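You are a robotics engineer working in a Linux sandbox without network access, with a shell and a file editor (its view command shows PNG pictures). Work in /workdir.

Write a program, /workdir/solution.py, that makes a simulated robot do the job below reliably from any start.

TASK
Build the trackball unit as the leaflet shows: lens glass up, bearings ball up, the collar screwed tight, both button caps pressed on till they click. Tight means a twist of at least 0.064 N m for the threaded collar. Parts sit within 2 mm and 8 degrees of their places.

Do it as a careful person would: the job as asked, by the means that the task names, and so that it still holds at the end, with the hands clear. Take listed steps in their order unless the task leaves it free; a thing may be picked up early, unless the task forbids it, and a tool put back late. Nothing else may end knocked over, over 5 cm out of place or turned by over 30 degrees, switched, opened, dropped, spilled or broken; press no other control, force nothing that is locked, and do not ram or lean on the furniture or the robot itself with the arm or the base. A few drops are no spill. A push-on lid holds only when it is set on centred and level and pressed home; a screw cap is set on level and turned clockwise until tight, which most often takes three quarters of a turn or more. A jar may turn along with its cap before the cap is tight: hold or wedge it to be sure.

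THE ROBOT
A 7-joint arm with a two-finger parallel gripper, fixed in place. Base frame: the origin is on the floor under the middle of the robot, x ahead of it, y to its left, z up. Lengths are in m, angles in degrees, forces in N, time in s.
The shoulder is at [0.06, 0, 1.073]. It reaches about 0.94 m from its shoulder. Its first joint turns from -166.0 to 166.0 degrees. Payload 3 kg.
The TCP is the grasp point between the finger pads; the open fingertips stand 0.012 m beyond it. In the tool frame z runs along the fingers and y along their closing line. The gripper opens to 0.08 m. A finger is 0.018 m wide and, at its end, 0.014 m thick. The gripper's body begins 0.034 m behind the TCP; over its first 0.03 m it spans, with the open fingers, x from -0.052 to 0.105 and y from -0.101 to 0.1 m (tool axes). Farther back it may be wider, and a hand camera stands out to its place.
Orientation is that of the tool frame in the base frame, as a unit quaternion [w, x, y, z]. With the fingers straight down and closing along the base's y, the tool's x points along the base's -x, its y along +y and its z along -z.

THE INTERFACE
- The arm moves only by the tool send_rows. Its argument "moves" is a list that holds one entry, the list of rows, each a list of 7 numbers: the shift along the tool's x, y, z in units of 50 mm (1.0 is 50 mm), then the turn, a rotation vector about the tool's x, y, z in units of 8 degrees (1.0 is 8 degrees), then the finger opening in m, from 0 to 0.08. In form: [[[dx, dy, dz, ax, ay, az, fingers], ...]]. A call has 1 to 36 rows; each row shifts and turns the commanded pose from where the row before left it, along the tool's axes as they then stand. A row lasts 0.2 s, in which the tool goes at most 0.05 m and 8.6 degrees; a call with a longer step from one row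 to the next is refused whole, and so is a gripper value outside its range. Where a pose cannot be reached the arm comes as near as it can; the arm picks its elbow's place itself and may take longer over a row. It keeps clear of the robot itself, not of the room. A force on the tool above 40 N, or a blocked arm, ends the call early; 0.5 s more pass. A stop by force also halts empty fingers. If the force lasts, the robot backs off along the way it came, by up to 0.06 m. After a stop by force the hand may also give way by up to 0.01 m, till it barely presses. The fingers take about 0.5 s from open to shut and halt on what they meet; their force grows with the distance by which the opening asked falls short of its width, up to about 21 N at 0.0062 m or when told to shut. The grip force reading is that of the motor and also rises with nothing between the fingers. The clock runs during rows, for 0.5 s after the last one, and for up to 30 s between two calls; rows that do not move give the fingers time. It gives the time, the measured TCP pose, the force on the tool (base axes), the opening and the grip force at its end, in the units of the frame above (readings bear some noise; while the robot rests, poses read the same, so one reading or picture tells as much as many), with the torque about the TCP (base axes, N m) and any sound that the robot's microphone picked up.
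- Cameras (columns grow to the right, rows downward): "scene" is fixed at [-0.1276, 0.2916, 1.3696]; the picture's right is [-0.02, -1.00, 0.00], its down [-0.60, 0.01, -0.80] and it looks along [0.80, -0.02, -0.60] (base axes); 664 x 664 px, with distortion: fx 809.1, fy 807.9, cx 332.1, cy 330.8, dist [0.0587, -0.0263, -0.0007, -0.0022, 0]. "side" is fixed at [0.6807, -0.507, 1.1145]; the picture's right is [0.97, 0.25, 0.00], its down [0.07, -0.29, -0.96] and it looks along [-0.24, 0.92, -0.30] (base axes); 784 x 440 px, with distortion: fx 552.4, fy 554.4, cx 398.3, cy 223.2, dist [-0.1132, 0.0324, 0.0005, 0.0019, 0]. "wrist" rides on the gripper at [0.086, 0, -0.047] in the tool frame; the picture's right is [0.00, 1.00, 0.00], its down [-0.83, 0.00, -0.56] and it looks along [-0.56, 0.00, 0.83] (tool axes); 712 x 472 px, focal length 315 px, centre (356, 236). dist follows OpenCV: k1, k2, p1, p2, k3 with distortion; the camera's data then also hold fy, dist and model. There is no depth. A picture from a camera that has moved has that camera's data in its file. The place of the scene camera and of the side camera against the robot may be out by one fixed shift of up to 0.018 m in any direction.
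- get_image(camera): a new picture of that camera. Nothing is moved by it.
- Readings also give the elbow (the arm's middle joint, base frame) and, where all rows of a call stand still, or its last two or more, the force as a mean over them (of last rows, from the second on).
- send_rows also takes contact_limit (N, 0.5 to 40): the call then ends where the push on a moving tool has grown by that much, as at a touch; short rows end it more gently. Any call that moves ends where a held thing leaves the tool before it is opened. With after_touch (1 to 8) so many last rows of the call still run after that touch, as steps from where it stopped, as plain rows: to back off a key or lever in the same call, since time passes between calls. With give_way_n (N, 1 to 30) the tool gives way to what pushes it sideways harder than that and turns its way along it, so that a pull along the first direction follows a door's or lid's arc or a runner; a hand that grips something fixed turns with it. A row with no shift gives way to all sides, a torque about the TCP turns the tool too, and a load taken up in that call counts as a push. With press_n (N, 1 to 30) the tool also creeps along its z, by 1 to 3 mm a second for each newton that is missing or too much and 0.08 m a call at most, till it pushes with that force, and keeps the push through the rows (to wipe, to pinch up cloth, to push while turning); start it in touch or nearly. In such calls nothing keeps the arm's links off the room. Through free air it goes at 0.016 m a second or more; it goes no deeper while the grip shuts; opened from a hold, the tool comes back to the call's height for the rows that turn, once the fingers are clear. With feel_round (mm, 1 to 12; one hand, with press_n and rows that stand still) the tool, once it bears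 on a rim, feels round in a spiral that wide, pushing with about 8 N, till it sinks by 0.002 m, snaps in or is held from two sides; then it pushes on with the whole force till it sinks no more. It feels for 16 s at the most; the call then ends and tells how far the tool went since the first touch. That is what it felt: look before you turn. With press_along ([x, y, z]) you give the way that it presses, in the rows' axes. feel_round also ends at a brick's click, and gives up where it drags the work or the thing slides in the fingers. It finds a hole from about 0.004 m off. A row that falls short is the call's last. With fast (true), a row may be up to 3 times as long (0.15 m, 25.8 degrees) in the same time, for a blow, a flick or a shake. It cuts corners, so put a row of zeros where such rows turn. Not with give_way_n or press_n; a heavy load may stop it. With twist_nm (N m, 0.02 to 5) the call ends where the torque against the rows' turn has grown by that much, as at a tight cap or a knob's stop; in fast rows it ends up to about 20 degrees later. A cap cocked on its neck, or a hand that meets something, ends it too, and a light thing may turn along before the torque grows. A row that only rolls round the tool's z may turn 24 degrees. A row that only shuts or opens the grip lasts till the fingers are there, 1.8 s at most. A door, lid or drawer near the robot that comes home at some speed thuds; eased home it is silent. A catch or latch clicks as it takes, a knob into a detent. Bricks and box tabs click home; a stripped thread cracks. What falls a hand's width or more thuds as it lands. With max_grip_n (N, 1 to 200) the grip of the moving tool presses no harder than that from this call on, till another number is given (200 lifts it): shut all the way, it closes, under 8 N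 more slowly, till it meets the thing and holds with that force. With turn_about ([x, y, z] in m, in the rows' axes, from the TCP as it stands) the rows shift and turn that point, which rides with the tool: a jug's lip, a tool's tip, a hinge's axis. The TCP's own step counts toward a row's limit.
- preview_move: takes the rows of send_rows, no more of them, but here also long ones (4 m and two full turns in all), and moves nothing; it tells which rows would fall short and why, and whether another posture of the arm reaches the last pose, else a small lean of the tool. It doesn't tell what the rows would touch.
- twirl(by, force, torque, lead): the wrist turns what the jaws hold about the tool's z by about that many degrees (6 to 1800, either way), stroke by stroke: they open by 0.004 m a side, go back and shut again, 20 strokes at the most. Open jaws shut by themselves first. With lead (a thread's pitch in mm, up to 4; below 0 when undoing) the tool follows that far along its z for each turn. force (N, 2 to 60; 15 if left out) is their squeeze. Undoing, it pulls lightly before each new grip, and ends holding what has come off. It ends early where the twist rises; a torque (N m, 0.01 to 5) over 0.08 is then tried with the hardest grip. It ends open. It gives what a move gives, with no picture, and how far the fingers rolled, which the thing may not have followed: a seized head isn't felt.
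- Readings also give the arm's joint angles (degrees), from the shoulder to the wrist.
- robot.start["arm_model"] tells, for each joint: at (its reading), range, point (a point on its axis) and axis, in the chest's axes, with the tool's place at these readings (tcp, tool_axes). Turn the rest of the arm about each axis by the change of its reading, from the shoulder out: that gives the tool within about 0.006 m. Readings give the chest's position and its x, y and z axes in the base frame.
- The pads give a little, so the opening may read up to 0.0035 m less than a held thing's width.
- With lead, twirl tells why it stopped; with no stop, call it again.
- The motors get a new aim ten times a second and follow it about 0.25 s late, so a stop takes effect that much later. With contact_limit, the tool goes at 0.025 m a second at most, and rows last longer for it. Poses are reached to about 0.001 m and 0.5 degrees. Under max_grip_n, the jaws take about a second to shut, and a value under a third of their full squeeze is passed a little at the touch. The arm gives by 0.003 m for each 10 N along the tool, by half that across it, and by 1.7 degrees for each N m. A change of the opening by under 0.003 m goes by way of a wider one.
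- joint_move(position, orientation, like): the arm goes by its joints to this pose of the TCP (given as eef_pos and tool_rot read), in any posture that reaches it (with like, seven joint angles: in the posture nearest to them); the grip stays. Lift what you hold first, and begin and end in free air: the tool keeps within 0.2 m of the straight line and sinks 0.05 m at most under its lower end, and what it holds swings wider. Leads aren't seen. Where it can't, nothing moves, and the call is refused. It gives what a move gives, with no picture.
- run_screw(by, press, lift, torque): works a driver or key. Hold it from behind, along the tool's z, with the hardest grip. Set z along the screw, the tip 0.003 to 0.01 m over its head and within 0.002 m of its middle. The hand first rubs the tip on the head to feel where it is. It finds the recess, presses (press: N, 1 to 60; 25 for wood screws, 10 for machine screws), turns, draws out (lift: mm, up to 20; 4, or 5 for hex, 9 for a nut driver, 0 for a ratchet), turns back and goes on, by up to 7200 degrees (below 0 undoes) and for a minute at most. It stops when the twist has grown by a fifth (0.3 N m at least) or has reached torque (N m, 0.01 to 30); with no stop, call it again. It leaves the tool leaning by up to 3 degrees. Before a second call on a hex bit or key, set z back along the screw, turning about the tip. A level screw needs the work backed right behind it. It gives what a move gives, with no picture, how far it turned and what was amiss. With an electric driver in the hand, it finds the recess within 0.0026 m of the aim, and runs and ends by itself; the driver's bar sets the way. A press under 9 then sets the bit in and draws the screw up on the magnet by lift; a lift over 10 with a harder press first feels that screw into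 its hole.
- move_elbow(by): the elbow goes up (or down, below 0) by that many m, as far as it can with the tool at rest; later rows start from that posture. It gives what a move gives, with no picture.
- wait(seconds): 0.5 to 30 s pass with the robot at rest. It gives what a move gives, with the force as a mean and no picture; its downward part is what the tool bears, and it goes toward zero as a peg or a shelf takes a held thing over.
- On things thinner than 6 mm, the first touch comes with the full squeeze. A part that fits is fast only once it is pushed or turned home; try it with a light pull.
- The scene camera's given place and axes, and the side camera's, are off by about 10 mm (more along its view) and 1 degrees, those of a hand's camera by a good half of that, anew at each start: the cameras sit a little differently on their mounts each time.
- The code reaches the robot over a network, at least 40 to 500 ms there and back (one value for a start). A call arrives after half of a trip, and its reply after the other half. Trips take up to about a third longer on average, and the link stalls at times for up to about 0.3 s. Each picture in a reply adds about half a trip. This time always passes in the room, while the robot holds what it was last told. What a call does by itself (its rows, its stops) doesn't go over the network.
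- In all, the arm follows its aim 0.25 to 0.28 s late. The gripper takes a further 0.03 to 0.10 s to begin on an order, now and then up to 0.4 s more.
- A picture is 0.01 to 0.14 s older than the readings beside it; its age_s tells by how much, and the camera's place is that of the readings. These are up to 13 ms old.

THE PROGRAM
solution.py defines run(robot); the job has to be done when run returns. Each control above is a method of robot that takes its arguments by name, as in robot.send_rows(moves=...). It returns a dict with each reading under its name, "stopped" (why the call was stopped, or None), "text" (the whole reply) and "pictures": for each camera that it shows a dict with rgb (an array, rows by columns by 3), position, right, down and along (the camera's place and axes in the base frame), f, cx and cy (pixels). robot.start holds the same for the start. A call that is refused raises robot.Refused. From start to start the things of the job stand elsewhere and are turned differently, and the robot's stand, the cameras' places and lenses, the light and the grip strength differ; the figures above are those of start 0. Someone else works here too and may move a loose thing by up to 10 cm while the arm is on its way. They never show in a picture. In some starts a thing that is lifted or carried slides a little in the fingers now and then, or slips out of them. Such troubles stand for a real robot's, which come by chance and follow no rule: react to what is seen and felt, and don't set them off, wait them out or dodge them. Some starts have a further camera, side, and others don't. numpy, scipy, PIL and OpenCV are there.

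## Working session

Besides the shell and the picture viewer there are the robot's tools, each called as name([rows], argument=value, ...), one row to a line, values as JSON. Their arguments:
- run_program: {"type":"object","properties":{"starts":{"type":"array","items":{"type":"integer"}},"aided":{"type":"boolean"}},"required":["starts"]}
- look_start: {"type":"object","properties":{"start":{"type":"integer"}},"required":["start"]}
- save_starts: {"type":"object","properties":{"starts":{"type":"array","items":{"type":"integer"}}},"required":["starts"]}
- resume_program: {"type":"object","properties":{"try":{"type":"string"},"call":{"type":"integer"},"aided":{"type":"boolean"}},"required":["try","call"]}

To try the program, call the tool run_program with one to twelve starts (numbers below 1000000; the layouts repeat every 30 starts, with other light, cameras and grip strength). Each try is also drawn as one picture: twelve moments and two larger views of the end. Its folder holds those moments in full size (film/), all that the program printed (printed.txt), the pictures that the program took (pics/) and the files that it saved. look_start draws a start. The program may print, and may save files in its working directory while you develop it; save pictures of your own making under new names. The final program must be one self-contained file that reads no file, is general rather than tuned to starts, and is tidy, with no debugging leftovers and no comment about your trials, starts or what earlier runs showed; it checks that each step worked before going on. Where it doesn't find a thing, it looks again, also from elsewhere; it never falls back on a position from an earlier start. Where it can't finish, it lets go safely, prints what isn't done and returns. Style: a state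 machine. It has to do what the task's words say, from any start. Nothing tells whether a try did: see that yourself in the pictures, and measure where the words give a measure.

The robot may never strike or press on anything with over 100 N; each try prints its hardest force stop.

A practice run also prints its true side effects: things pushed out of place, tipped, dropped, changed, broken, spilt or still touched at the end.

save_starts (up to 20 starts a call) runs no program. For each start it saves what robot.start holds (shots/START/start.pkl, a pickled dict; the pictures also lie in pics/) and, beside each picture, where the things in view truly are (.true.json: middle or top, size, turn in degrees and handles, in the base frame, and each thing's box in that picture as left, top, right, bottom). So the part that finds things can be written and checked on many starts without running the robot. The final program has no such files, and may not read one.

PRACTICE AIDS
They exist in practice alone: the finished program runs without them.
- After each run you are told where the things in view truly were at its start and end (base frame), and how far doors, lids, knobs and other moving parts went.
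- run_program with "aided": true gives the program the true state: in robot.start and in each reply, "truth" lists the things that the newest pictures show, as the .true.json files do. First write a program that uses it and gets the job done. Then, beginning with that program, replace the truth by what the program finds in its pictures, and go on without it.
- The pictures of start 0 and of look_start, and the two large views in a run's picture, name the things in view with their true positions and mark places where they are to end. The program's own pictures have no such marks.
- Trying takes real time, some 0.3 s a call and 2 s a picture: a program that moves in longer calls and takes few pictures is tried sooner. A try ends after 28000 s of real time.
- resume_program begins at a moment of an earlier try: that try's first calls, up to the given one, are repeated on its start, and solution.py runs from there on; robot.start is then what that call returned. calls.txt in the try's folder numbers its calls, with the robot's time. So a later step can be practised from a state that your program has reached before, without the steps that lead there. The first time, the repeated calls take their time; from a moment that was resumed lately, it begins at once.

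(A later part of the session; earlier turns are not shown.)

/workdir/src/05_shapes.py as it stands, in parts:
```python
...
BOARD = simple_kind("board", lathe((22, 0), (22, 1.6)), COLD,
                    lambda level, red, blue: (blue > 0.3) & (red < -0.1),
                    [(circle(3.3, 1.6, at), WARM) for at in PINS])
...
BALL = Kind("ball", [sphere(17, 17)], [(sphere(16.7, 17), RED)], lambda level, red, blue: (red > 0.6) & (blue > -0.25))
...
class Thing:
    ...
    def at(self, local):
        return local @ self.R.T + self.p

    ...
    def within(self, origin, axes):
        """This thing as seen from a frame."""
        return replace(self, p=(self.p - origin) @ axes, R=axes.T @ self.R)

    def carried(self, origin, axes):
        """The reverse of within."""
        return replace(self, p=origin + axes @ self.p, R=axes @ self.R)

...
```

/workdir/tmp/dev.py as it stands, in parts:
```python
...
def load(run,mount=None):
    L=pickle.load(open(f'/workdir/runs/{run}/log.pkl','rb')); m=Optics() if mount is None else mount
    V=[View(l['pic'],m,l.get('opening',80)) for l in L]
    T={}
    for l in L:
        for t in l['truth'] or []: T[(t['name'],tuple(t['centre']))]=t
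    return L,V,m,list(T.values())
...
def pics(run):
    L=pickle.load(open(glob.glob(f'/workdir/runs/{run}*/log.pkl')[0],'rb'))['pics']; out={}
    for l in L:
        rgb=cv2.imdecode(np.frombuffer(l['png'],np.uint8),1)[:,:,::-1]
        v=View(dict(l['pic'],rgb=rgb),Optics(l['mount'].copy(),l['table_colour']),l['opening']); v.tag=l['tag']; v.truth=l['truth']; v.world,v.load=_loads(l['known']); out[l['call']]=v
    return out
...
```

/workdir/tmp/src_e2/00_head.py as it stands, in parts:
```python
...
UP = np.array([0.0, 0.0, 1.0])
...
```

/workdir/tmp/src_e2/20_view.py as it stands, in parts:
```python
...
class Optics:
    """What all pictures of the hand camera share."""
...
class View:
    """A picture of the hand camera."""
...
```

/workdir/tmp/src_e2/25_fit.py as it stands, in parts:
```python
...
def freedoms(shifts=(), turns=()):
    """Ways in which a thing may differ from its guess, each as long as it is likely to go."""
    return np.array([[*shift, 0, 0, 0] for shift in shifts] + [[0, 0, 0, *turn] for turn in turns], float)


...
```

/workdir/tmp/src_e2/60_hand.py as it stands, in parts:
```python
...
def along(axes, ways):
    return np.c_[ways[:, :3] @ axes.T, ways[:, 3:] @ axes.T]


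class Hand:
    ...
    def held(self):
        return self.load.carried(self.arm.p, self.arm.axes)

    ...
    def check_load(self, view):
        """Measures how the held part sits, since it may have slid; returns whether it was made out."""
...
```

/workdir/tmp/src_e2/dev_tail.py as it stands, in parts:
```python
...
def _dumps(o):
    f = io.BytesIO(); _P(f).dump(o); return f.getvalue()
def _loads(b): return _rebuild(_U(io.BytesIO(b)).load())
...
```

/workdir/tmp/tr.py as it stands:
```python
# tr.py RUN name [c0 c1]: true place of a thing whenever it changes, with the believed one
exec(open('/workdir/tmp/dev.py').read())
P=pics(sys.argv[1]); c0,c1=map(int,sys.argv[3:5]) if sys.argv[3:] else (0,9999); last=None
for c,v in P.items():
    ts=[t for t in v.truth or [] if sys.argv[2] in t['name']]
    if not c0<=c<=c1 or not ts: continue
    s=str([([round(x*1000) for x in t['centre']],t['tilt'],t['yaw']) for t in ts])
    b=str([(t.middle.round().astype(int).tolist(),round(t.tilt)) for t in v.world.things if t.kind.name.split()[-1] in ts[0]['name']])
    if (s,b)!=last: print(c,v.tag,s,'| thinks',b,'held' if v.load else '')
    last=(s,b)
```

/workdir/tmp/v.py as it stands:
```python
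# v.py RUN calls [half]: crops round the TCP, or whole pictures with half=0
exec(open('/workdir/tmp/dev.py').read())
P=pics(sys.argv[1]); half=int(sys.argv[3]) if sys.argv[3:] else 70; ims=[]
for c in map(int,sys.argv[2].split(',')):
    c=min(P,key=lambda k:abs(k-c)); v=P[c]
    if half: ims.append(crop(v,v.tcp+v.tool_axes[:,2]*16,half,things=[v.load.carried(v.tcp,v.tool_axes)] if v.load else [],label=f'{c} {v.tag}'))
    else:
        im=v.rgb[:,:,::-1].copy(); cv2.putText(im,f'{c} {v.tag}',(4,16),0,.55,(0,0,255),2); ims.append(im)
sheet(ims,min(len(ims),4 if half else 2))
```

View /workdir/tmp/a.png

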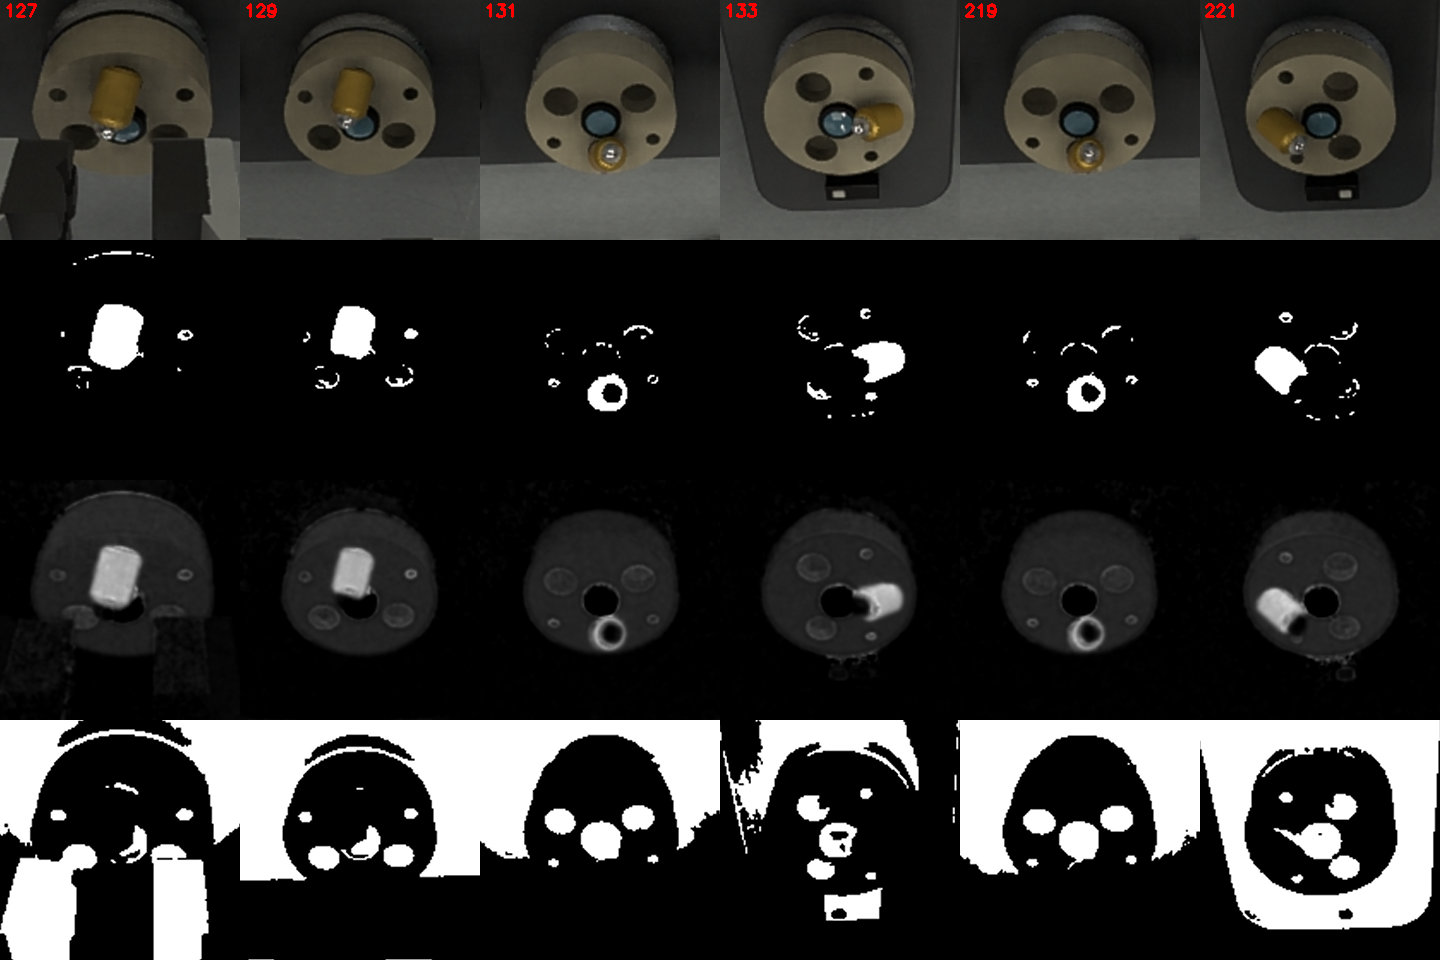

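```bash
cd /workdir && cat > tmp/t24.py <<'E'
# in-hand check against the truth
exec(open('/workdir/tmp/dev.py').read())
NM={'board':'board','carrier':'carrier','lens':'lens','bearing':'ball bearing','ball':'red ball','collar':'collar','orange cap':'cap','white cap':'cap'}
class A: width=10
H=object.__new__(Hand); H.arm=A(); notes=[]; H.note=lambda *a: notes.append(a)
stat={}
for d in sorted(glob.glob(f'/workdir/runs/{sys.argv[1]}*')):
    if d.endswith('023_start77'): continue
    P=pics(d.split('/')[-1])
    for c,v in P.items():
        if not v.load or v.tag.split(':')[0] not in ('insert','put_aside','pick'): continue
        k=v.load.kind; T=[t for t in v.truth or [] if NM.get(k.name,'xx') in t['name']]
        if not T: continue
        t=min(T,key=lambda t:np.linalg.norm(np.array(t['centre'])*1000-v.tcp)); tc=(np.array(t['centre'])*1000-v.tcp)@v.tool_axes
        if np.linalg.norm(tc)>30: continue
        H.load=v.load; ok=H.check_load(v)
        mid=lambda l: l.at(UP*(2.35 if k is BOARD else k.height/2))
        e0=mid(v.load)-tc; e1=mid(H.load)-tc; t0=v.load.carried(v.tcp,v.tool_axes).tilt; t1=H.load.carried(v.tcp,v.tool_axes).tilt
        stat.setdefault(k.name,[]).append([*e1,notes[-1][1]])
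        if max(np.linalg.norm(e0),np.linalg.norm(e1))>2 or not ok or (k is not BALL and max(abs(t1-t['tilt']),abs(t0-t['tilt']))>7):
            print(d[-2:],c,v.tag[:16],'before',e0.round(1),'after',e1.round(1),f'tilt {t0:.0f}>{t1:.0f}/{t["tilt"]} s {notes[-1][1]:.2f} {notes[-1][2]:.2f}','' if ok else 'NOT OK','WRONG' if np.linalg.norm(e1)>2 or k is not BALL and abs(t1-t['tilt'])>7 else '')
for k,a in stat.items(): a=np.array(a); print(k,len(a),'median',np.median(a,0),'mad',1.5*np.median(abs(a-np.median(a,0)),0))
E
python3 tmp/t24.py 02[13]
```

```text
61 198 insert:bearing3 before [-0.3 -0.  -0.9] after [ 1.  -0.  -2.2] tilt 1>4/0 s 0.77 0.94  WRONG
63 89 insert:lens2 before [-0.6 -0.3  0.8] after [-2.1 -0.3  1.5] tilt 0>0/0 s 0.90 0.95  WRONG
64 94 insert:lens2 before [-1.3  0.4  1.3] after [-1.9  0.4  1. ] tilt 0>0/0 s 0.92 0.93  WRONG
66 88 put_aside:lens2 before [-0.4 -0.6  0.9] after [-0.4 -0.6  0.9] tilt 0>0/0 s 0.10 0.26 NOT OK 
68 126 insert:lens2 before [-0.5 -0.6  0.4] after [-2.1 -0.5  1.4] tilt 0>1/0 s 0.81 0.91  WRONG
69 82 insert:board0 before [-0.1  0.2  8.6] after [-0.1  0.2  8.6] tilt 0>0/25 s 0.12 0.19 NOT OK WRONG
69 85 put_aside:board0 before [ 0.6 -0.5  8.9] after [ 0.6 -0.5  8.9] tilt 0>0/25 s 0.12 0.17 NOT OK WRONG
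70 174 pick:bearing4 before [-0.7 -0.1  0.2] after [-1.  -0.2  0.7] tilt 0>38/0 s 0.64 0.85  WRONG
73 63 insert:board0 before [0.3 0.4 3.3] after [0.3 0.4 3.3] tilt 0>0/10 s 0.19 0.23 NOT OK WRONG
73 66 put_aside:board0 before [0.2 0.3 3.1] after [0.2 0.3 3.1] tilt 0>0/10 s 0.18 0.20 NOT OK WRONG
74 245 insert:bearing4 before [ 1.4 -0.1 -3.1] after [ 1.5 -0.1 -1.3] tilt 0>35/21 s 0.48 0.93  WRONG
74 276 insert:bearing4 before [ 3.1 -0.2 -3.8] after [ 2.9 -0.2 -4. ] tilt 0>0/36 s 0.84 0.91  WRONG
74 310 insert:bearing4 before [ 3.4 -0.  -4.2] after [ 2.8 -0.  -4.7] tilt 0>0/38 s 0.72 0.85  WRONG
74 348 put_aside:bearin before [ 2.7  0.1 -3.4] after [ 3.8  0.1 -2.7] tilt 0>43/43 s 0.34 0.72  WRONG
74 400 pick:bearing5 before [ 5.  -0.5 -2.2] after [ 6.2 -0.5 -3. ] tilt 23>19/157 s 0.52 0.91  WRONG
74 417 pick:bearing5 before [-4.   0.2 -0.4] after [-3.7  0.2 -0.8] tilt 90>125/91 s 0.54 0.76  WRONG
74 436 pick:bearing5 before [ 4.8  0.4 -2.3] after [ 4.8  0.4 -2.3] tilt 23>20/157 s 0.55 0.88  WRONG
74 453 pick:bearing5 before [-4.5 -0.  -0.7] after [-4.8 -0.  -0.9] tilt 89>117/90 s 0.46 0.72  WRONG
74 472 pick:bearing5 before [ 0.  -0.3  0. ] after [ 1.9 -0.3 -1.3] tilt 23>26/23 s 0.35 0.92  WRONG
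75 181 pick:bearing5 before [-3.1 -0.1 -3.1] after [-2.4 -0.1 -3.4] tilt 23>25/157 s 0.66 0.84  WRONG
75 243 pick:bearing5 before [-3.2  0.1 -4.3] after [-1.   0.1 -4.1] tilt 22>24/159 s 0.47 0.89  WRONG
75 260 pick:bearing5 before [-2.6 -0.1 -3.4] after [-0.4 -0.1 -4.4] tilt 23>28/158 s 0.55 0.73  WRONG
75 277 pick:bearing5 before [-2.9  0.  -4.1] after [ 0.9  0.  -4.7] tilt 23>21/159 s 0.66 0.89  WRONG
75 294 pick:bearing5 before [-3.1  0.5 -3. ] after [-2.9  0.5 -3. ] tilt 23>23/157 s 0.66 0.76  WRONG
75 311 pick:bearing5 before [-2.7 -0.2 -2.7] after [-2.8 -0.2 -2.4] tilt 24>28/156 s 0.49 0.84  WRONG
75 328 pick:bearing5 before [-3.1  0.1 -2.1] after [-3.1  0.1 -2.2] tilt 24>24/157 s 0.63 0.76  WRONG
78 202 pick:bearing4 before [-0.3  0.4 -2.5] after [ 0.8  0.4 -1.4] tilt 25>45/40 s 0.15 0.78  
78 226 pick:bearing4 before [ 1.4  0.5 -2.6] after [ 2.1  0.5 -2. ] tilt 25>57/38 s 0.35 0.80  WRONG
78 324 insert:bearing5 before [-0.6 -0.1 -2.2] after [-0.9 -0.1 -0.6] tilt 0>1/0 s 0.74 0.92  
78 460 insert:white cap before [ 0.1  0.1 -0. ] after [-2.7  0.2  3.1] tilt 1>4/1 s 0.63 0.86  WRONG
80 94 insert:lens2 before [-0.  -0.4  1. ] after [-1.7 -0.4  1.5] tilt 1>1/0 s 0.86 0.93  WRONG
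82 183 pick:bearing5 before [-1.  -0.4 -0.6] after [ 2.6 -0.4 -1.8] tilt 23>22/23 s 0.25 0.81  WRONG
83 135 insert:bearing3 before [ 0.6 -0.2  0.7] after [-2.5 -0.2  2.1] tilt 0>6/0 s 0.63 0.86  WRONG
83 176 insert:bearing4 before [ 0.1  0.3 -0. ] after [0.4 0.3 0.7] tilt 0>17/1 s 0.64 0.81  WRONG
83 179 put_aside:bearin before [0.1 0.4 1.1] after [-0.1  0.4  0.3] tilt 0>21/18 s 0.66 0.92  
84 345 insert:white cap before [ 0.8 -0.3  0.7] after [-1.9 -0.3  2.3] tilt 0>3/0 s 0.60 0.78  WRONG
85 119 insert:bearing3 before [-0.6  0.2  0.8] after [-1.6  0.2  7.1] tilt 0>1/0 s 0.55 0.90  WRONG
85 210 insert:bearing3 before [-0.6 -0.2  0.1] after [ 0.9 -0.2  0. ] tilt 1>17/1 s 0.48 0.64  WRONG
85 213 put_aside:bearin before [ 1.3 -0.3  0.2] after [ 1.9 -0.3 -1.3] tilt 0>13/17 s 0.49 0.85  WRONG
85 402 insert:bearing3 before [-0.1 -0.1  0.1] after [-0.  -0.1  0.6] tilt 1>17/0 s 0.52 0.74  WRONG
85 405 put_aside:bearin before [0.1 0.3 0.6] after [-0.4  0.3  0. ] tilt 0>17/18 s 0.51 0.98  
87 110 insert:lens2 before [0.7 0.2 1.1] after [-1.5  0.2  1.6] tilt 0>0/0 s 0.78 0.91  WRONG
board 29 median [0.25 0.21 0.17 0.91] mad [0.36 0.28 0.63 0.06]
carrier 26 median [ 0.49  0.08 -0.13  0.83] mad [0.29 0.23 0.47 0.05]
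lens 27 median [-1.34 -0.05  0.71  0.85] mad [0.5  0.5  0.61 0.06]
bearing 99 median [-0.37  0.01 -0.23  0.79] mad [0.53 0.37 0.83 0.14]
ball 21 median [ 0.23 -0.02 -0.47  0.67] mad [0.37 0.23 0.35 0.07]
collar 21 median [0.02 0.03 0.03 0.73] mad [0.65 0.29 0.41 0.11]
orange cap 22 median [-0.18 -0.12  0.31  0.94] mad [0.54 0.21 0.49 0.03]
white cap 23 median [ 0.25 -0.11 -0.1   0.63] mad [0.57 0.27 0.54 0.08]
```

```bash
cd /workdir && cat > tmp/t25.py <<'E'
# first in-hand picture after a take: errors of take, narrow and wide fits
exec(open('/workdir/tmp/dev.py').read())
NM={'board':'board','carrier':'carrier','lens':'lens','bearing':'ball bearing','ball':'red ball','collar':'collar','orange cap':'cap','white cap':'cap'}
S=[]
for d in sorted(glob.glob(f'/workdir/runs/02[13]*')):
    if d.endswith('023_start77'): continue
    P=pics(d.split('/')[-1]); prev=None
    for c,v in P.items():
        first=prev is not None and not prev.load; prev=v
        if not v.load: continue
        k=v.load.kind; T=[t for t in v.truth or [] if NM.get(k.name,'xx') in t['name']]
        if not T: continue
        t=min(T,key=lambda t:np.linalg.norm(np.array(t['centre'])*1000-v.tcp)); tc=(np.array(t['centre'])*1000-v.tcp)@v.tool_axes
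        if np.linalg.norm(tc)>30: continue
        S.append(dict(run=d[-2:],call=c,tag=v.tag,first=first,pic=dict(rgb=v.rgb,f=v.focal,cx=356,cy=236,position=v.given_place/1000,right=v.given_axes[:,0],down=v.given_axes[:,1],along=v.given_axes[:,2]),mount=v.optics.mount,tc=v.optics.table_colour,opening=v.opening,load=_dumps(v.load),true=tc,tilt=t['tilt']))
pickle.dump(S,open('/tmp/held.pkl','wb')); print(len(S))
E
python3 tmp/t25.py; cat > tmp/t26.py <<'E'
exec(open('/workdir/tmp/dev.py').read())
S=pickle.load(open('/tmp/held.pkl','rb')); stat={}
for s in S:
    if not s['first'] or s['tilt']>5 and _loads(s['load']).kind is not BALL: continue
    v=View(s['pic'],Optics(s['mount'],s['tc']),s['opening']); load=_loads(s['load']); k=load.kind
    guess=load.carried(v.tcp,v.tool_axes); err=lambda t:t.within(v.tcp,v.tool_axes).at(UP*(2.35 if k is BOARD else k.height/2))-s['true']
    seen=fit([v],guess,along(v.tool_axes,SLIDING),(4,2,2))
    wide=fit([v],guess,along(v.tool_axes,SLIDING_FAR),(4,3,2,2))
    zonly=fit([v],guess,along(v.tool_axes,freedoms([(0.3,0,0),(0,.05,0),(0,0,3)],[(0,1,0),(0,0,1)])),(4,3,2,2))
    stat.setdefault((k.name,s['tag'].startswith('insert')),[]).append([*err(guess)[::2],*err(seen)[::2],*err(wide)[::2],*err(zonly)[::2],seen.score,wide.score,zonly.score])
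print('take xz | narrow | wide | zonly | scores')
for k,a in sorted(stat.items()): a=np.array(a); print(k,len(a),'\n   mean',a.mean(0),'\n   sd  ',a.std(0))
E
python3 tmp/t26.py
```

```text
268
take xz | narrow | wide | zonly | scores
('ball', False) 2 
   mean [-0.48 -0.27  0.22 -0.45  0.46 -0.63 -0.15 -0.17  0.76  0.81  0.72] 
   sd   [0.55 0.56 0.85 0.1  0.95 0.   0.67 0.25 0.06 0.04 0.09]
('ball', True) 19 
   mean [-0.27 -0.05  0.18 -0.25  0.47 -0.38 -0.03 -0.16  0.64  0.68  0.62] 
   sd   [0.39 0.47 0.33 0.42 0.43 0.41 0.36 0.41 0.09 0.08 0.1 ]
('bearing', False) 11 
   mean [-0.26  0.08 -0.34  0.06 -0.15 -0.13 -0.27 -0.05  0.78  0.88  0.78] 
   sd   [0.4  0.48 0.4  0.43 0.54 0.5  0.41 0.47 0.15 0.08 0.15]
('bearing', True) 64 
   mean [-0.2   0.03 -0.46 -0.11 -0.31 -0.23 -0.22 -0.31  0.8   0.87  0.81] 
   sd   [0.37 0.54 0.33 0.48 0.36 0.48 0.37 0.46 0.1  0.09 0.09]
('board', False) 1 
   mean [0.57 0.37 0.5  0.45 0.39 0.53 0.54 0.43 0.91 0.91 0.91] 
   sd   [0. 0. 0. 0. 0. 0. 0. 0. 0. 0. 0.]
('board', True) 23 
   mean [ 0.38 -0.02  0.23  0.09  0.14  0.15  0.3   0.04  0.91  0.93  0.91] 
   sd   [0.39 0.52 0.36 0.45 0.34 0.42 0.36 0.46 0.05 0.04 0.04]
('carrier', False) 4 
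   mean [ 0.01  0.1   0.59 -0.12  0.61 -0.13  0.46 -0.05  0.9   0.9   0.89] 
   sd   [0.14 0.41 0.18 0.4  0.22 0.4  0.14 0.4  0.01 0.01 0.02]
('carrier', True) 22 
   mean [ 0.39 -0.22  0.47 -0.23  0.5  -0.24  0.45 -0.22  0.82  0.83  0.82] 
   sd   [0.39 0.48 0.33 0.43 0.33 0.42 0.32 0.43 0.03 0.03 0.03]
('collar', False) 2 
   mean [ 0.89 -0.42  0.29 -0.49  0.23 -0.81  0.72 -1.13  0.79  0.83  0.75] 
   sd   [0.25 0.07 0.26 0.34 0.1  0.26 0.32 0.48 0.03 0.06 0.03]
('collar', True) 19 
   mean [-0.13  0.11 -0.24  0.1   0.11 -0.01 -0.18  0.06  0.7   0.71  0.7 ] 
   sd   [0.33 0.57 0.27 0.51 0.36 0.57 0.3  0.48 0.1  0.09 0.1 ]
('lens', False) 4 
   mean [-0.45  0.25 -0.41  0.21 -0.02  0.08 -0.43  0.18  0.67  0.7   0.67] 
   sd   [0.48 0.38 0.36 0.33 0.47 0.38 0.45 0.29 0.34 0.34 0.33]
('lens', True) 21 
   mean [-0.16  0.27 -0.53  0.28 -1.26  0.75 -0.24  0.11  0.84  0.91  0.81] 
   sd   [0.45 0.7  0.47 0.53 0.39 0.44 0.45 0.45 0.05 0.03 0.05]
('orange cap', False) 3 
   mean [0.11 0.01 0.42 0.12 0.58 0.01 0.18 0.27 0.97 0.98 0.96] 
   sd   [0.23 0.18 0.43 0.1  0.57 0.02 0.3  0.18 0.02 0.01 0.03]
('orange cap', True) 19 
   mean [-0.07 -0.06 -0.29  0.33  0.04  0.08 -0.16  0.24  0.94  0.96  0.94] 
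   sd   [0.32 0.44 0.37 0.4  0.26 0.37 0.29 0.36 0.03 0.02 0.02]
('white cap', False) 4 
   mean [ 0.32 -0.41  0.27 -0.43 -0.95  0.38  0.34 -0.43  0.55  0.63  0.57] 
   sd   [0.54 0.2  0.25 0.28 1.48 0.87 0.42 0.36 0.13 0.09 0.13]
('white cap', True) 19 
   mean [ 0.17 -0.08  0.1   0.1  -1.02  0.71  0.13  0.07  0.63  0.7   0.63] 
   sd   [0.38 0.5  0.48 0.42 2.   1.27 0.4  0.41 0.09 0.08 0.11]
```

```bash
cd /workdir && f(){ grep -v -E "   down|place_foot|recover.*>>" runs/$1/dev.log | awk -v a=$2 -v b=$3 '$1>=a && $1<=b' | sed 's/np.float64//g; s/; the commanded.*//; s/ real=.*//' | cut -c1-130; }; f 023_start78 178 325 | grep -v "release\|peck\|next_step\|refit foot\|refit carr"; python3 tmp/tr.py 023_start78 bearing 185 300 | sed -E 's/\(\[60[0-9], 4[78][0-9], 7[78][0-9]\], [0-9], [-0-9.]*\)(, )?//g' | cut -c1-170;  python3 tmp/v.py 023_start78 197,202,221,226 60
```

```text
178 pick:bearing4  take [0.09, -0.03, 17.47] [0.31, 0.19] -77.21 s 0.87 w 8.60
178 insert:bearing4 >> t=376.4
179 insert:bearing4 TROUBLE stopped in row 10: the held thing left the tool
181 examine_foot:bearing4 >> t=381.0
187 examine_foot:bearing4 foot [0.12, 0.01, 0.0] -0.09 0.91
187 find_part:bearing4 >> t=397.8
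193 find_part:bearing4 target [((0.6909842363905259), (90.0))]
193 pick:bearing4 >> t=412.3
197 pick:bearing4  refit bearing d [0.73, 0.01, 0.0] -1.17 s 0.69
200 pick:bearing4  take [2.46, 0.17, 14.05] [-41.71, -1.19] 174.28 s 0.69 w 8.80
202 pick:bearing4  load 0.15 0.78 [2.16, -0.0, -1.6] 44.98
202 pick:bearing4  check_load [5.07, 0.16, 12.85] [-52.78, -1.2] 170.00 s 0.78 w 8.80
206 find_part:bearing4 >> t=440.4
211 find_part:bearing4 target [((0.7015652292720256), (90.0))]
211 find_part:bearing4 >> t=453.7
217 find_part:bearing4 target [((0.82203787082972), (77.04261927746057))]
217 pick:bearing4 >> t=467.2
221 pick:bearing4  refit bearing d [0.79, 0.12, 0.0] -0.01 s 0.67
224 pick:bearing4  take [1.05, 0.03, 12.69] [-41.81, -0.23] -161.84 s 0.67 w 9.00
226 pick:bearing4  load 0.35 0.80 [2.37, -0.02, -3.6] 57.42
226 pick:bearing4  check_load [3.69, 0.01, 9.27] [-56.36, -0.11] -128.86 s 0.80 w 9.00
230 find_part:bearing4 >> t=493.8
236 find_part:bearing4 target [((0.6658907703252449), (90.0))]
236 pick:bearing4 >> t=509.1
240 pick:bearing4  refit bearing d [-0.38, 0.01, 0.0] 0.56 s 0.72
243 pick:bearing4  take [-1.02, -0.12, 14.85] [-40.69, 0.83] -179.86 s 0.72 w 8.90
245 pick:bearing4  load 0.76 0.80 [2.53, -0.01, -1.36] 17.92
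245 pick:bearing4  check_load [-0.91, -0.12, 14.95] [-40.68, 0.84] -179.87 s 0.76 w 8.90
249 find_part:bearing4 >> t=542.1
254 find_part:bearing4 target [((0.8690119068795487), (0.0))]
254 pick:bearing4 >> t=555.3
258 pick:bearing4  refit bearing d [-0.29, 0.22, 0.0] -0.54 s 0.86
261 pick:bearing4  take [2.52, -0.0, 18.38] [0.32, 0.03] -80.39 s 0.86 w 8.80
261 insert:bearing4 >> t=570.7
264 insert:bearing4  load 0.78 0.94 [0.35, 0.01, -0.54] 3.20
264 insert:bearing4  check_load [2.6, 0.01, 17.78] [3.12, 0.03] -80.43 s 0.94 w 8.80
280 find_part:bearing5 >> t=599.3
284 find_part:bearing5 target [((0.8327301926887735), (180.0))]
284 pick:bearing5 >> t=608.8
284 pick:bearing5 TROUBLE the bearing cannot be gripped where it is
285 examine_foot:bearing5 >> t=611.0
291 examine_foot:bearing5 foot [0.26, -0.17, 0.0] -0.08 0.87
291 find_part:bearing5 >> t=626.9
295 find_part:bearing5 target [((0.9471654842764023), (0.0))]
295 pick:bearing5 >> t=640.3
299 pick:bearing5  refit bearing d [-0.11, -0.03, 0.0] -5.47 s 0.83
302 pick:bearing5  take [-7.24, 0.0, 14.13] [28.3, -0.03] 81.29 s 0.83 w 9.30
304 pick:bearing5  load 0.95 0.98 [1.57, -0.01, -1.19] 0.66
304 pick:bearing5  check_load [-7.18, 0.0, 14.17] [28.33, -0.01] 81.34 s 0.95 w 9.30
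308 find_part:bearing5 >> t=667.1
313 find_part:bearing5 target [((0.7984654908436429), (0.0))]
313 pick:bearing5 >> t=679.6
317 pick:bearing5  refit bearing d [-0.09, 0.35, 0.0] -0.25 s 0.93
320 pick:bearing5  take [-1.82, -0.02, 18.17] [-0.19, 0.18] -140.06 s 0.93 w 9.00
320 insert:bearing5 >> t=692.9
324 insert:bearing5  load 0.74 0.92 [-1.24, -0.0, 0.96] 0.82
324 insert:bearing5  check_load [-2.2, -0.02, 19.71] [0.84, 0.18] -140.06 s 0.92 w 9.00
185 examine_foot:bearing4 [([355, 525, 745], 90, -68.0), ([370, 799, 748], 0, 147.0), ([618, 468, 782], 0, 42.0)] | thinks [([371, 798, 745], 180), ([606, 473, 773], 0), 
189 find_part:bearing4 [([355, 525, 745], 90, -68.0), ([370, 799, 748], 0, 147.0), ([618, 468, 782], 0, 42.0)] | thinks [([356, 525, 746], 90), ([371, 798, 745], 180), ([
197 pick:bearing4 [([355, 525, 745], 90, -68.0), ([370, 799, 748], 0, 147.0), ([618, 468, 782], 0, 42.0)] | thinks [([371, 798, 745], 180), ([354, 525, 748], 77), ([606, 
202 pick:bearing4 [([438, 457, 806], 40, -103.0), ([370, 799, 748], 0, 147.0), ([618, 468, 782], 0, 42.0)] | thinks [([371, 798, 745], 180), ([606, 473, 773], 0), ([618, 
208 find_part:bearing4 [([435, 454, 745], 90, -75.0), ([370, 799, 748], 0, 147.0), ([618, 468, 782], 0, 42.0)] | thinks [([371, 798, 745], 180), ([440, 456, 749], 0), ([6
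213 find_part:bearing4 [([435, 454, 745], 90, -75.0), ([370, 799, 748], 0, 147.0), ([618, 468, 782], 0, 42.0)] | thinks [([371, 798, 745], 180), ([434, 454, 748], 75), ([
221 pick:bearing4 [([435, 454, 745], 90, -75.0), ([370, 799, 748], 0, 147.0), ([618, 468, 782], 0, 42.0)] | thinks [([434, 454, 748], 77), ([371, 798, 745], 180), ([606, 
226 pick:bearing4 [([435, 456, 807], 38, -103.0), ([370, 799, 748], 0, 147.0), ([618, 468, 782], 0, 42.0)] | thinks [([371, 798, 745], 180), ([606, 473, 773], 0), ([618, 
232 find_part:bearing4 [([430, 455, 745], 90, -75.0), ([370, 799, 748], 0, 147.0), ([618, 468, 782], 0, 42.0)] | thinks [([371, 798, 745], 180), ([438, 457, 746], 90), ([
240 pick:bearing4 [([430, 455, 745], 90, -75.0), ([370, 799, 748], 0, 147.0), ([618, 468, 782], 0, 42.0)] | thinks [([430, 455, 746], 90), ([371, 798, 745], 180), ([606, 
245 pick:bearing4 [([437, 456, 807], 23, -106.0), ([370, 799, 748], 0, 147.0), ([618, 468, 782], 0, 42.0)] | thinks [([371, 798, 745], 180), ([606, 473, 773], 0), ([618, 
251 find_part:bearing4 [([442, 457, 748], 0, -109.0), ([370, 799, 748], 0, 147.0), ([618, 468, 782], 0, 42.0)] | thinks [([371, 798, 745], 180), ([438, 456, 749], 0), ([6
258 pick:bearing4 [([442, 457, 748], 0, -109.0), ([370, 799, 748], 0, 147.0), ([618, 468, 782], 0, 42.0)] | thinks [([442, 457, 749], 0), ([371, 798, 745], 180), ([606, 4
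264 insert:bearing4 [([603, 484, 793], 0, -109.0), ([370, 799, 748], 0, 147.0), ([618, 468, 782], 0, 42.0)] | thinks [([371, 798, 745], 180), ([606, 473, 773], 0), ([618,
280 release:bearing4 [([370, 799, 748], 0, 147.0), ([618, 469, 782], 0, 43.0)] | thinks [([371, 798, 745], 180), ([606, 473, 773], 0), ([618, 468, 782], 0)] 
282 find_part:bearing5 [([370, 799, 748], 0, 147.0), ([618, 469, 782], 0, 43.0)] | thinks [([371, 798, 745], 180), ([605, 473, 773], 0), ([618, 469, 782], 0), ([603, 486,
287 examine_foot:bearing5 [([370, 799, 748], 0, 147.0), ([618, 469, 782], 0, 43.0)] | thinks [([370, 799, 745], 180), ([605, 473, 773], 0), ([618, 469, 782], 0), ([603, 4
293 find_part:bearing5 [([370, 799, 748], 0, 147.0), ([618, 469, 782], 0, 43.0)] | thinks [([370, 799, 745], 180), ([606, 473, 773], 0), ([618, 468, 782], 0), ([603, 486,
299 pick:bearing5 [([370, 799, 748], 0, 147.0), ([618, 469, 782], 0, 43.0)] | thinks [([370, 799, 749], 0), ([606, 473, 773], 0), ([618, 468, 782], 0), ([603, 486, 782], 
```

View /workdir/tmp/a.png

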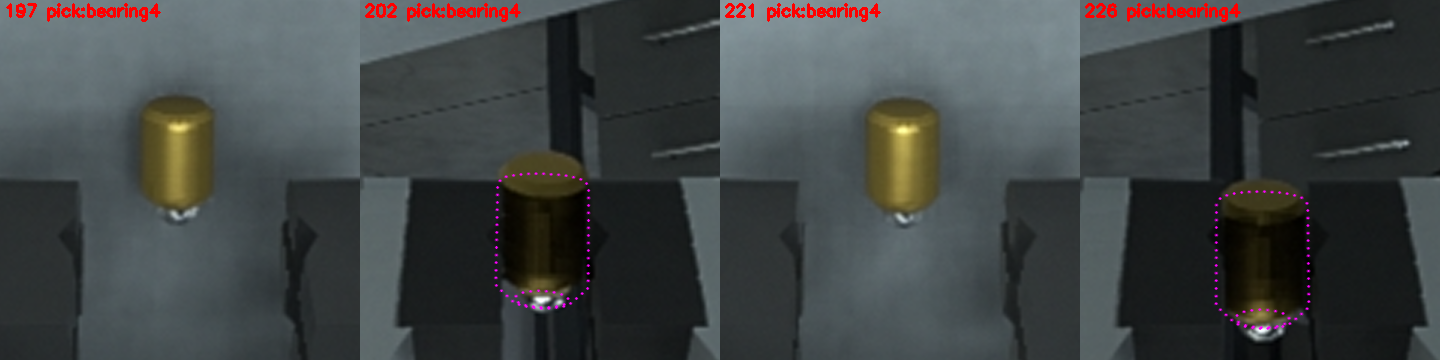

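```bash
cd /workdir && for f in runs/02[013]*/calls.log; do grep -B1 "left the tool" $f | grep -v "^--" | sed -E 's/\{[^}]*\}//; s/\] \[.*\] ([0-9.]+) [0-9.]+ \[/] w \1 [/; s/mean force[^]]*\]//; s/: the held.*//' | paste - - | awk -v r=${f:9:7} '{print r,$0}' | cut -c1-190; done
```

```text
start62 63 pick:carrier1 1  131.6 [662.6, 421.8, 755.8] w 0.044 ['']	64 insert:carrier1 19  133.9 [629.8, 426.6, 811.4] w 0.003 ['stopped in row 9
start69 38 insert:board0 25  103.8 [642.0, 48.3, 810.6] w 0.0433 ['']	39 insert:board0 6  105.7 [641.7, 48.2, 791.9] w 0.0251 ['', 'stopped in row 6
start69 125 pick:board0 1  350.6 [612.3, -171.8, 752.5] w 0.0431 ['', 'stops so far: 1, the hardest at 40 N']	126 insert:board0 28  356.5 [639.3, 30.1, 811.1] w 0.0202 ['stops so far: 1, the
start73 37 pick:board0 1  91.9 [444.0, 658.9, 763.5] w 0.043 ['']	38 insert:board0 17  94.8 [383.8, 589.0, 811.6] w 0.0313 ['stopped in row 12
start74 174 pick:bearing4 1  343.9 [874.6, -93.1, 757.1] w 0.0092 ['']	175 pick:bearing4 25  346.2 [862.4, -84.0, 814.2] w 0.0 ['stopped in row 8
start74 634 pick:white cap9 1  1236.0 [679.6, -351.0, 756.7] w 0.0392 ['']	635 insert:white cap9 23  1240.1 [781.2, -237.0, 816.8] w 0.0017 ['stopped in row 17
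start75 196 pick:bearing5 16  389.8 [280.7, 597.2, 813.4] w 0.009 ['']	197 pick:bearing5 12  392.9 [278.6, 595.5, 768.0] w 0.0 ['', 'stopped in row 12
start75 219 pick:bearing5 1  441.9 [254.4, 607.0, 759.1] w 0.0087 ['']	220 insert:bearing5 30  446.1 [401.5, 530.0, 816.2] w 0.0 ['stopped in row 17
start77 334 pick:carrier1 1  540.1 [587.8, 289.4, 756.5] w 0.0439 ['']	335 insert:carrier1 15  542.8 [603.2, 343.7, 814.9] w 0.0 ['stopped in row 11
start78 178 pick:bearing4 1  376.4 [324.0, 515.0, 758.0] w 0.0086 ['']	179 insert:bearing4 25  379.1 [379.4, 508.7, 815.3] w 0.0001 ['stopped in row 10
start85 515 recover:bearing3 1  1261.2 [571.7, 391.9, 807.0] w 0.0092 ['']	516 put_aside:bearing3 30  1267.0 [490.0, 300.2, 815.4] w 0.0 ['stopped in row 25
start85 654 pick:bearing3 1  1545.0 [507.0, 311.0, 754.8] w 0.0088 ['']	655 pick:bearing3 21  1547.6 [497.2, 308.2, 813.3] w 0.0 ['stopped in row 10
```

```bash
cd /workdir; ls; ls src tmp | head -100; wc -l src/*; cat mk.py
```

```text
mk.py
pics
runs
shots
solution.py
src
start0
tmp
src:
00_head.py
05_shapes.py
10_arm.py
20_view.py
25_fit.py
30_find.py
40_world.py
50_plan.py
60_hand.py
70_task.py
dev_survey.py
dev_tail.py

tmp:
a.png
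b.png
base.py
base2.py
c.png
d.png
dev.py
e.png
e1.py
e2.py
e3.py
e4.py
e5.py
e6.py
e7.py
e8.py
edge.py
edge2.py
g1.py
g2.py
g3.py
g4.py
g5.py
g6.py
g7.py
geo.py
judge.py
k0.npy
k1.npy
leaf.py
lg.sh
m0.png
m1.png
m2.png
m3.png
m4.png
mkexp.py
mm.png
mont.py
mounts.pkl
o1.txt
resume.pkl
show.py
slides.py
src_020
src_e2
sub.py
t1.py
t10.py
t11.py
t12.py
t13.py
t14.py
t15.py
t16.py
t17.py
t18.py
t19.py
t2.py
t20.py
t21.py
t22.py
t23.py
t24.py
t25.py
t26.py
t3.py
t4.py
t5.py
t6.py
t7.py
t8.py
t9.py
tr.py
v.py
x1.py
x5.py
  108 src/00_head.py
  187 src/05_shapes.py
  107 src/10_arm.py
  151 src/20_view.py
  127 src/25_fit.py
  264 src/30_find.py
  204 src/40_world.py
  200 src/50_plan.py
  148 src/60_hand.py
  409 src/70_task.py
   22 src/dev_survey.py
   76 src/dev_tail.py
 2003 total
"""mk.py [final | RUN CALL]: assembles solution.py"""
import glob,sys,re,pickle,base64
src='\n'.join(open(f).read().rstrip('\n')+'\n\n' for f in sorted(glob.glob('/workdir/src/[0-9]*.py'))).rstrip('\n')+'\n'
if sys.argv[1:]==['final']: src=re.sub(r'(?m)^ *self\.note\(.*\n','',src)
else:
    body=src[src.index('class Builder'):]
    states=sorted(set(re.findall(r'self\.(\w+)(?![\w(.\[])',body)+['find_work','give_up'])&set(re.findall(r'    def (\w+)\(self\):',body))-{'step','sunk_by'})
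    tail=open('/workdir/src/dev_tail.py').read(); res='None'; c0=0
    if sys.argv[1:]:
        ns={}; exec(src+'\nCALL0=0\n'+tail,ns)
        L=pickle.load(open(glob.glob(f'/workdir/runs/{sys.argv[1]}*/log.pkl')[0],'rb')); c0=int(sys.argv[2])
        st=ns['_loads'](L['snaps'][c0]); st['world'].top_view=ns['_loads'](L['top'])
        if sys.argv[3:]: st['_state']=sys.argv[3]
        tv=st['world'].top_view
        if tv is not None:
            for k,v in tv.__dict__.items(): setattr(tv,k,v.astype('float32'))
        pickle.dump(ns['_dumps'](st),open('/workdir/tmp/resume.pkl','wb'))
        import zlib
        res=f"base64.b64encode(__import__('zlib').decompress(base64.b64decode({base64.b64encode(zlib.compress(ns['_dumps'](st)))!r})))"
    src+=tail+f'STATES={states!r}\nCALL0={c0}\nRESUME={res}\n'
open('/workdir/solution.py','w').write(src); compile(src,'solution.py','exec'); print(len(src))
```

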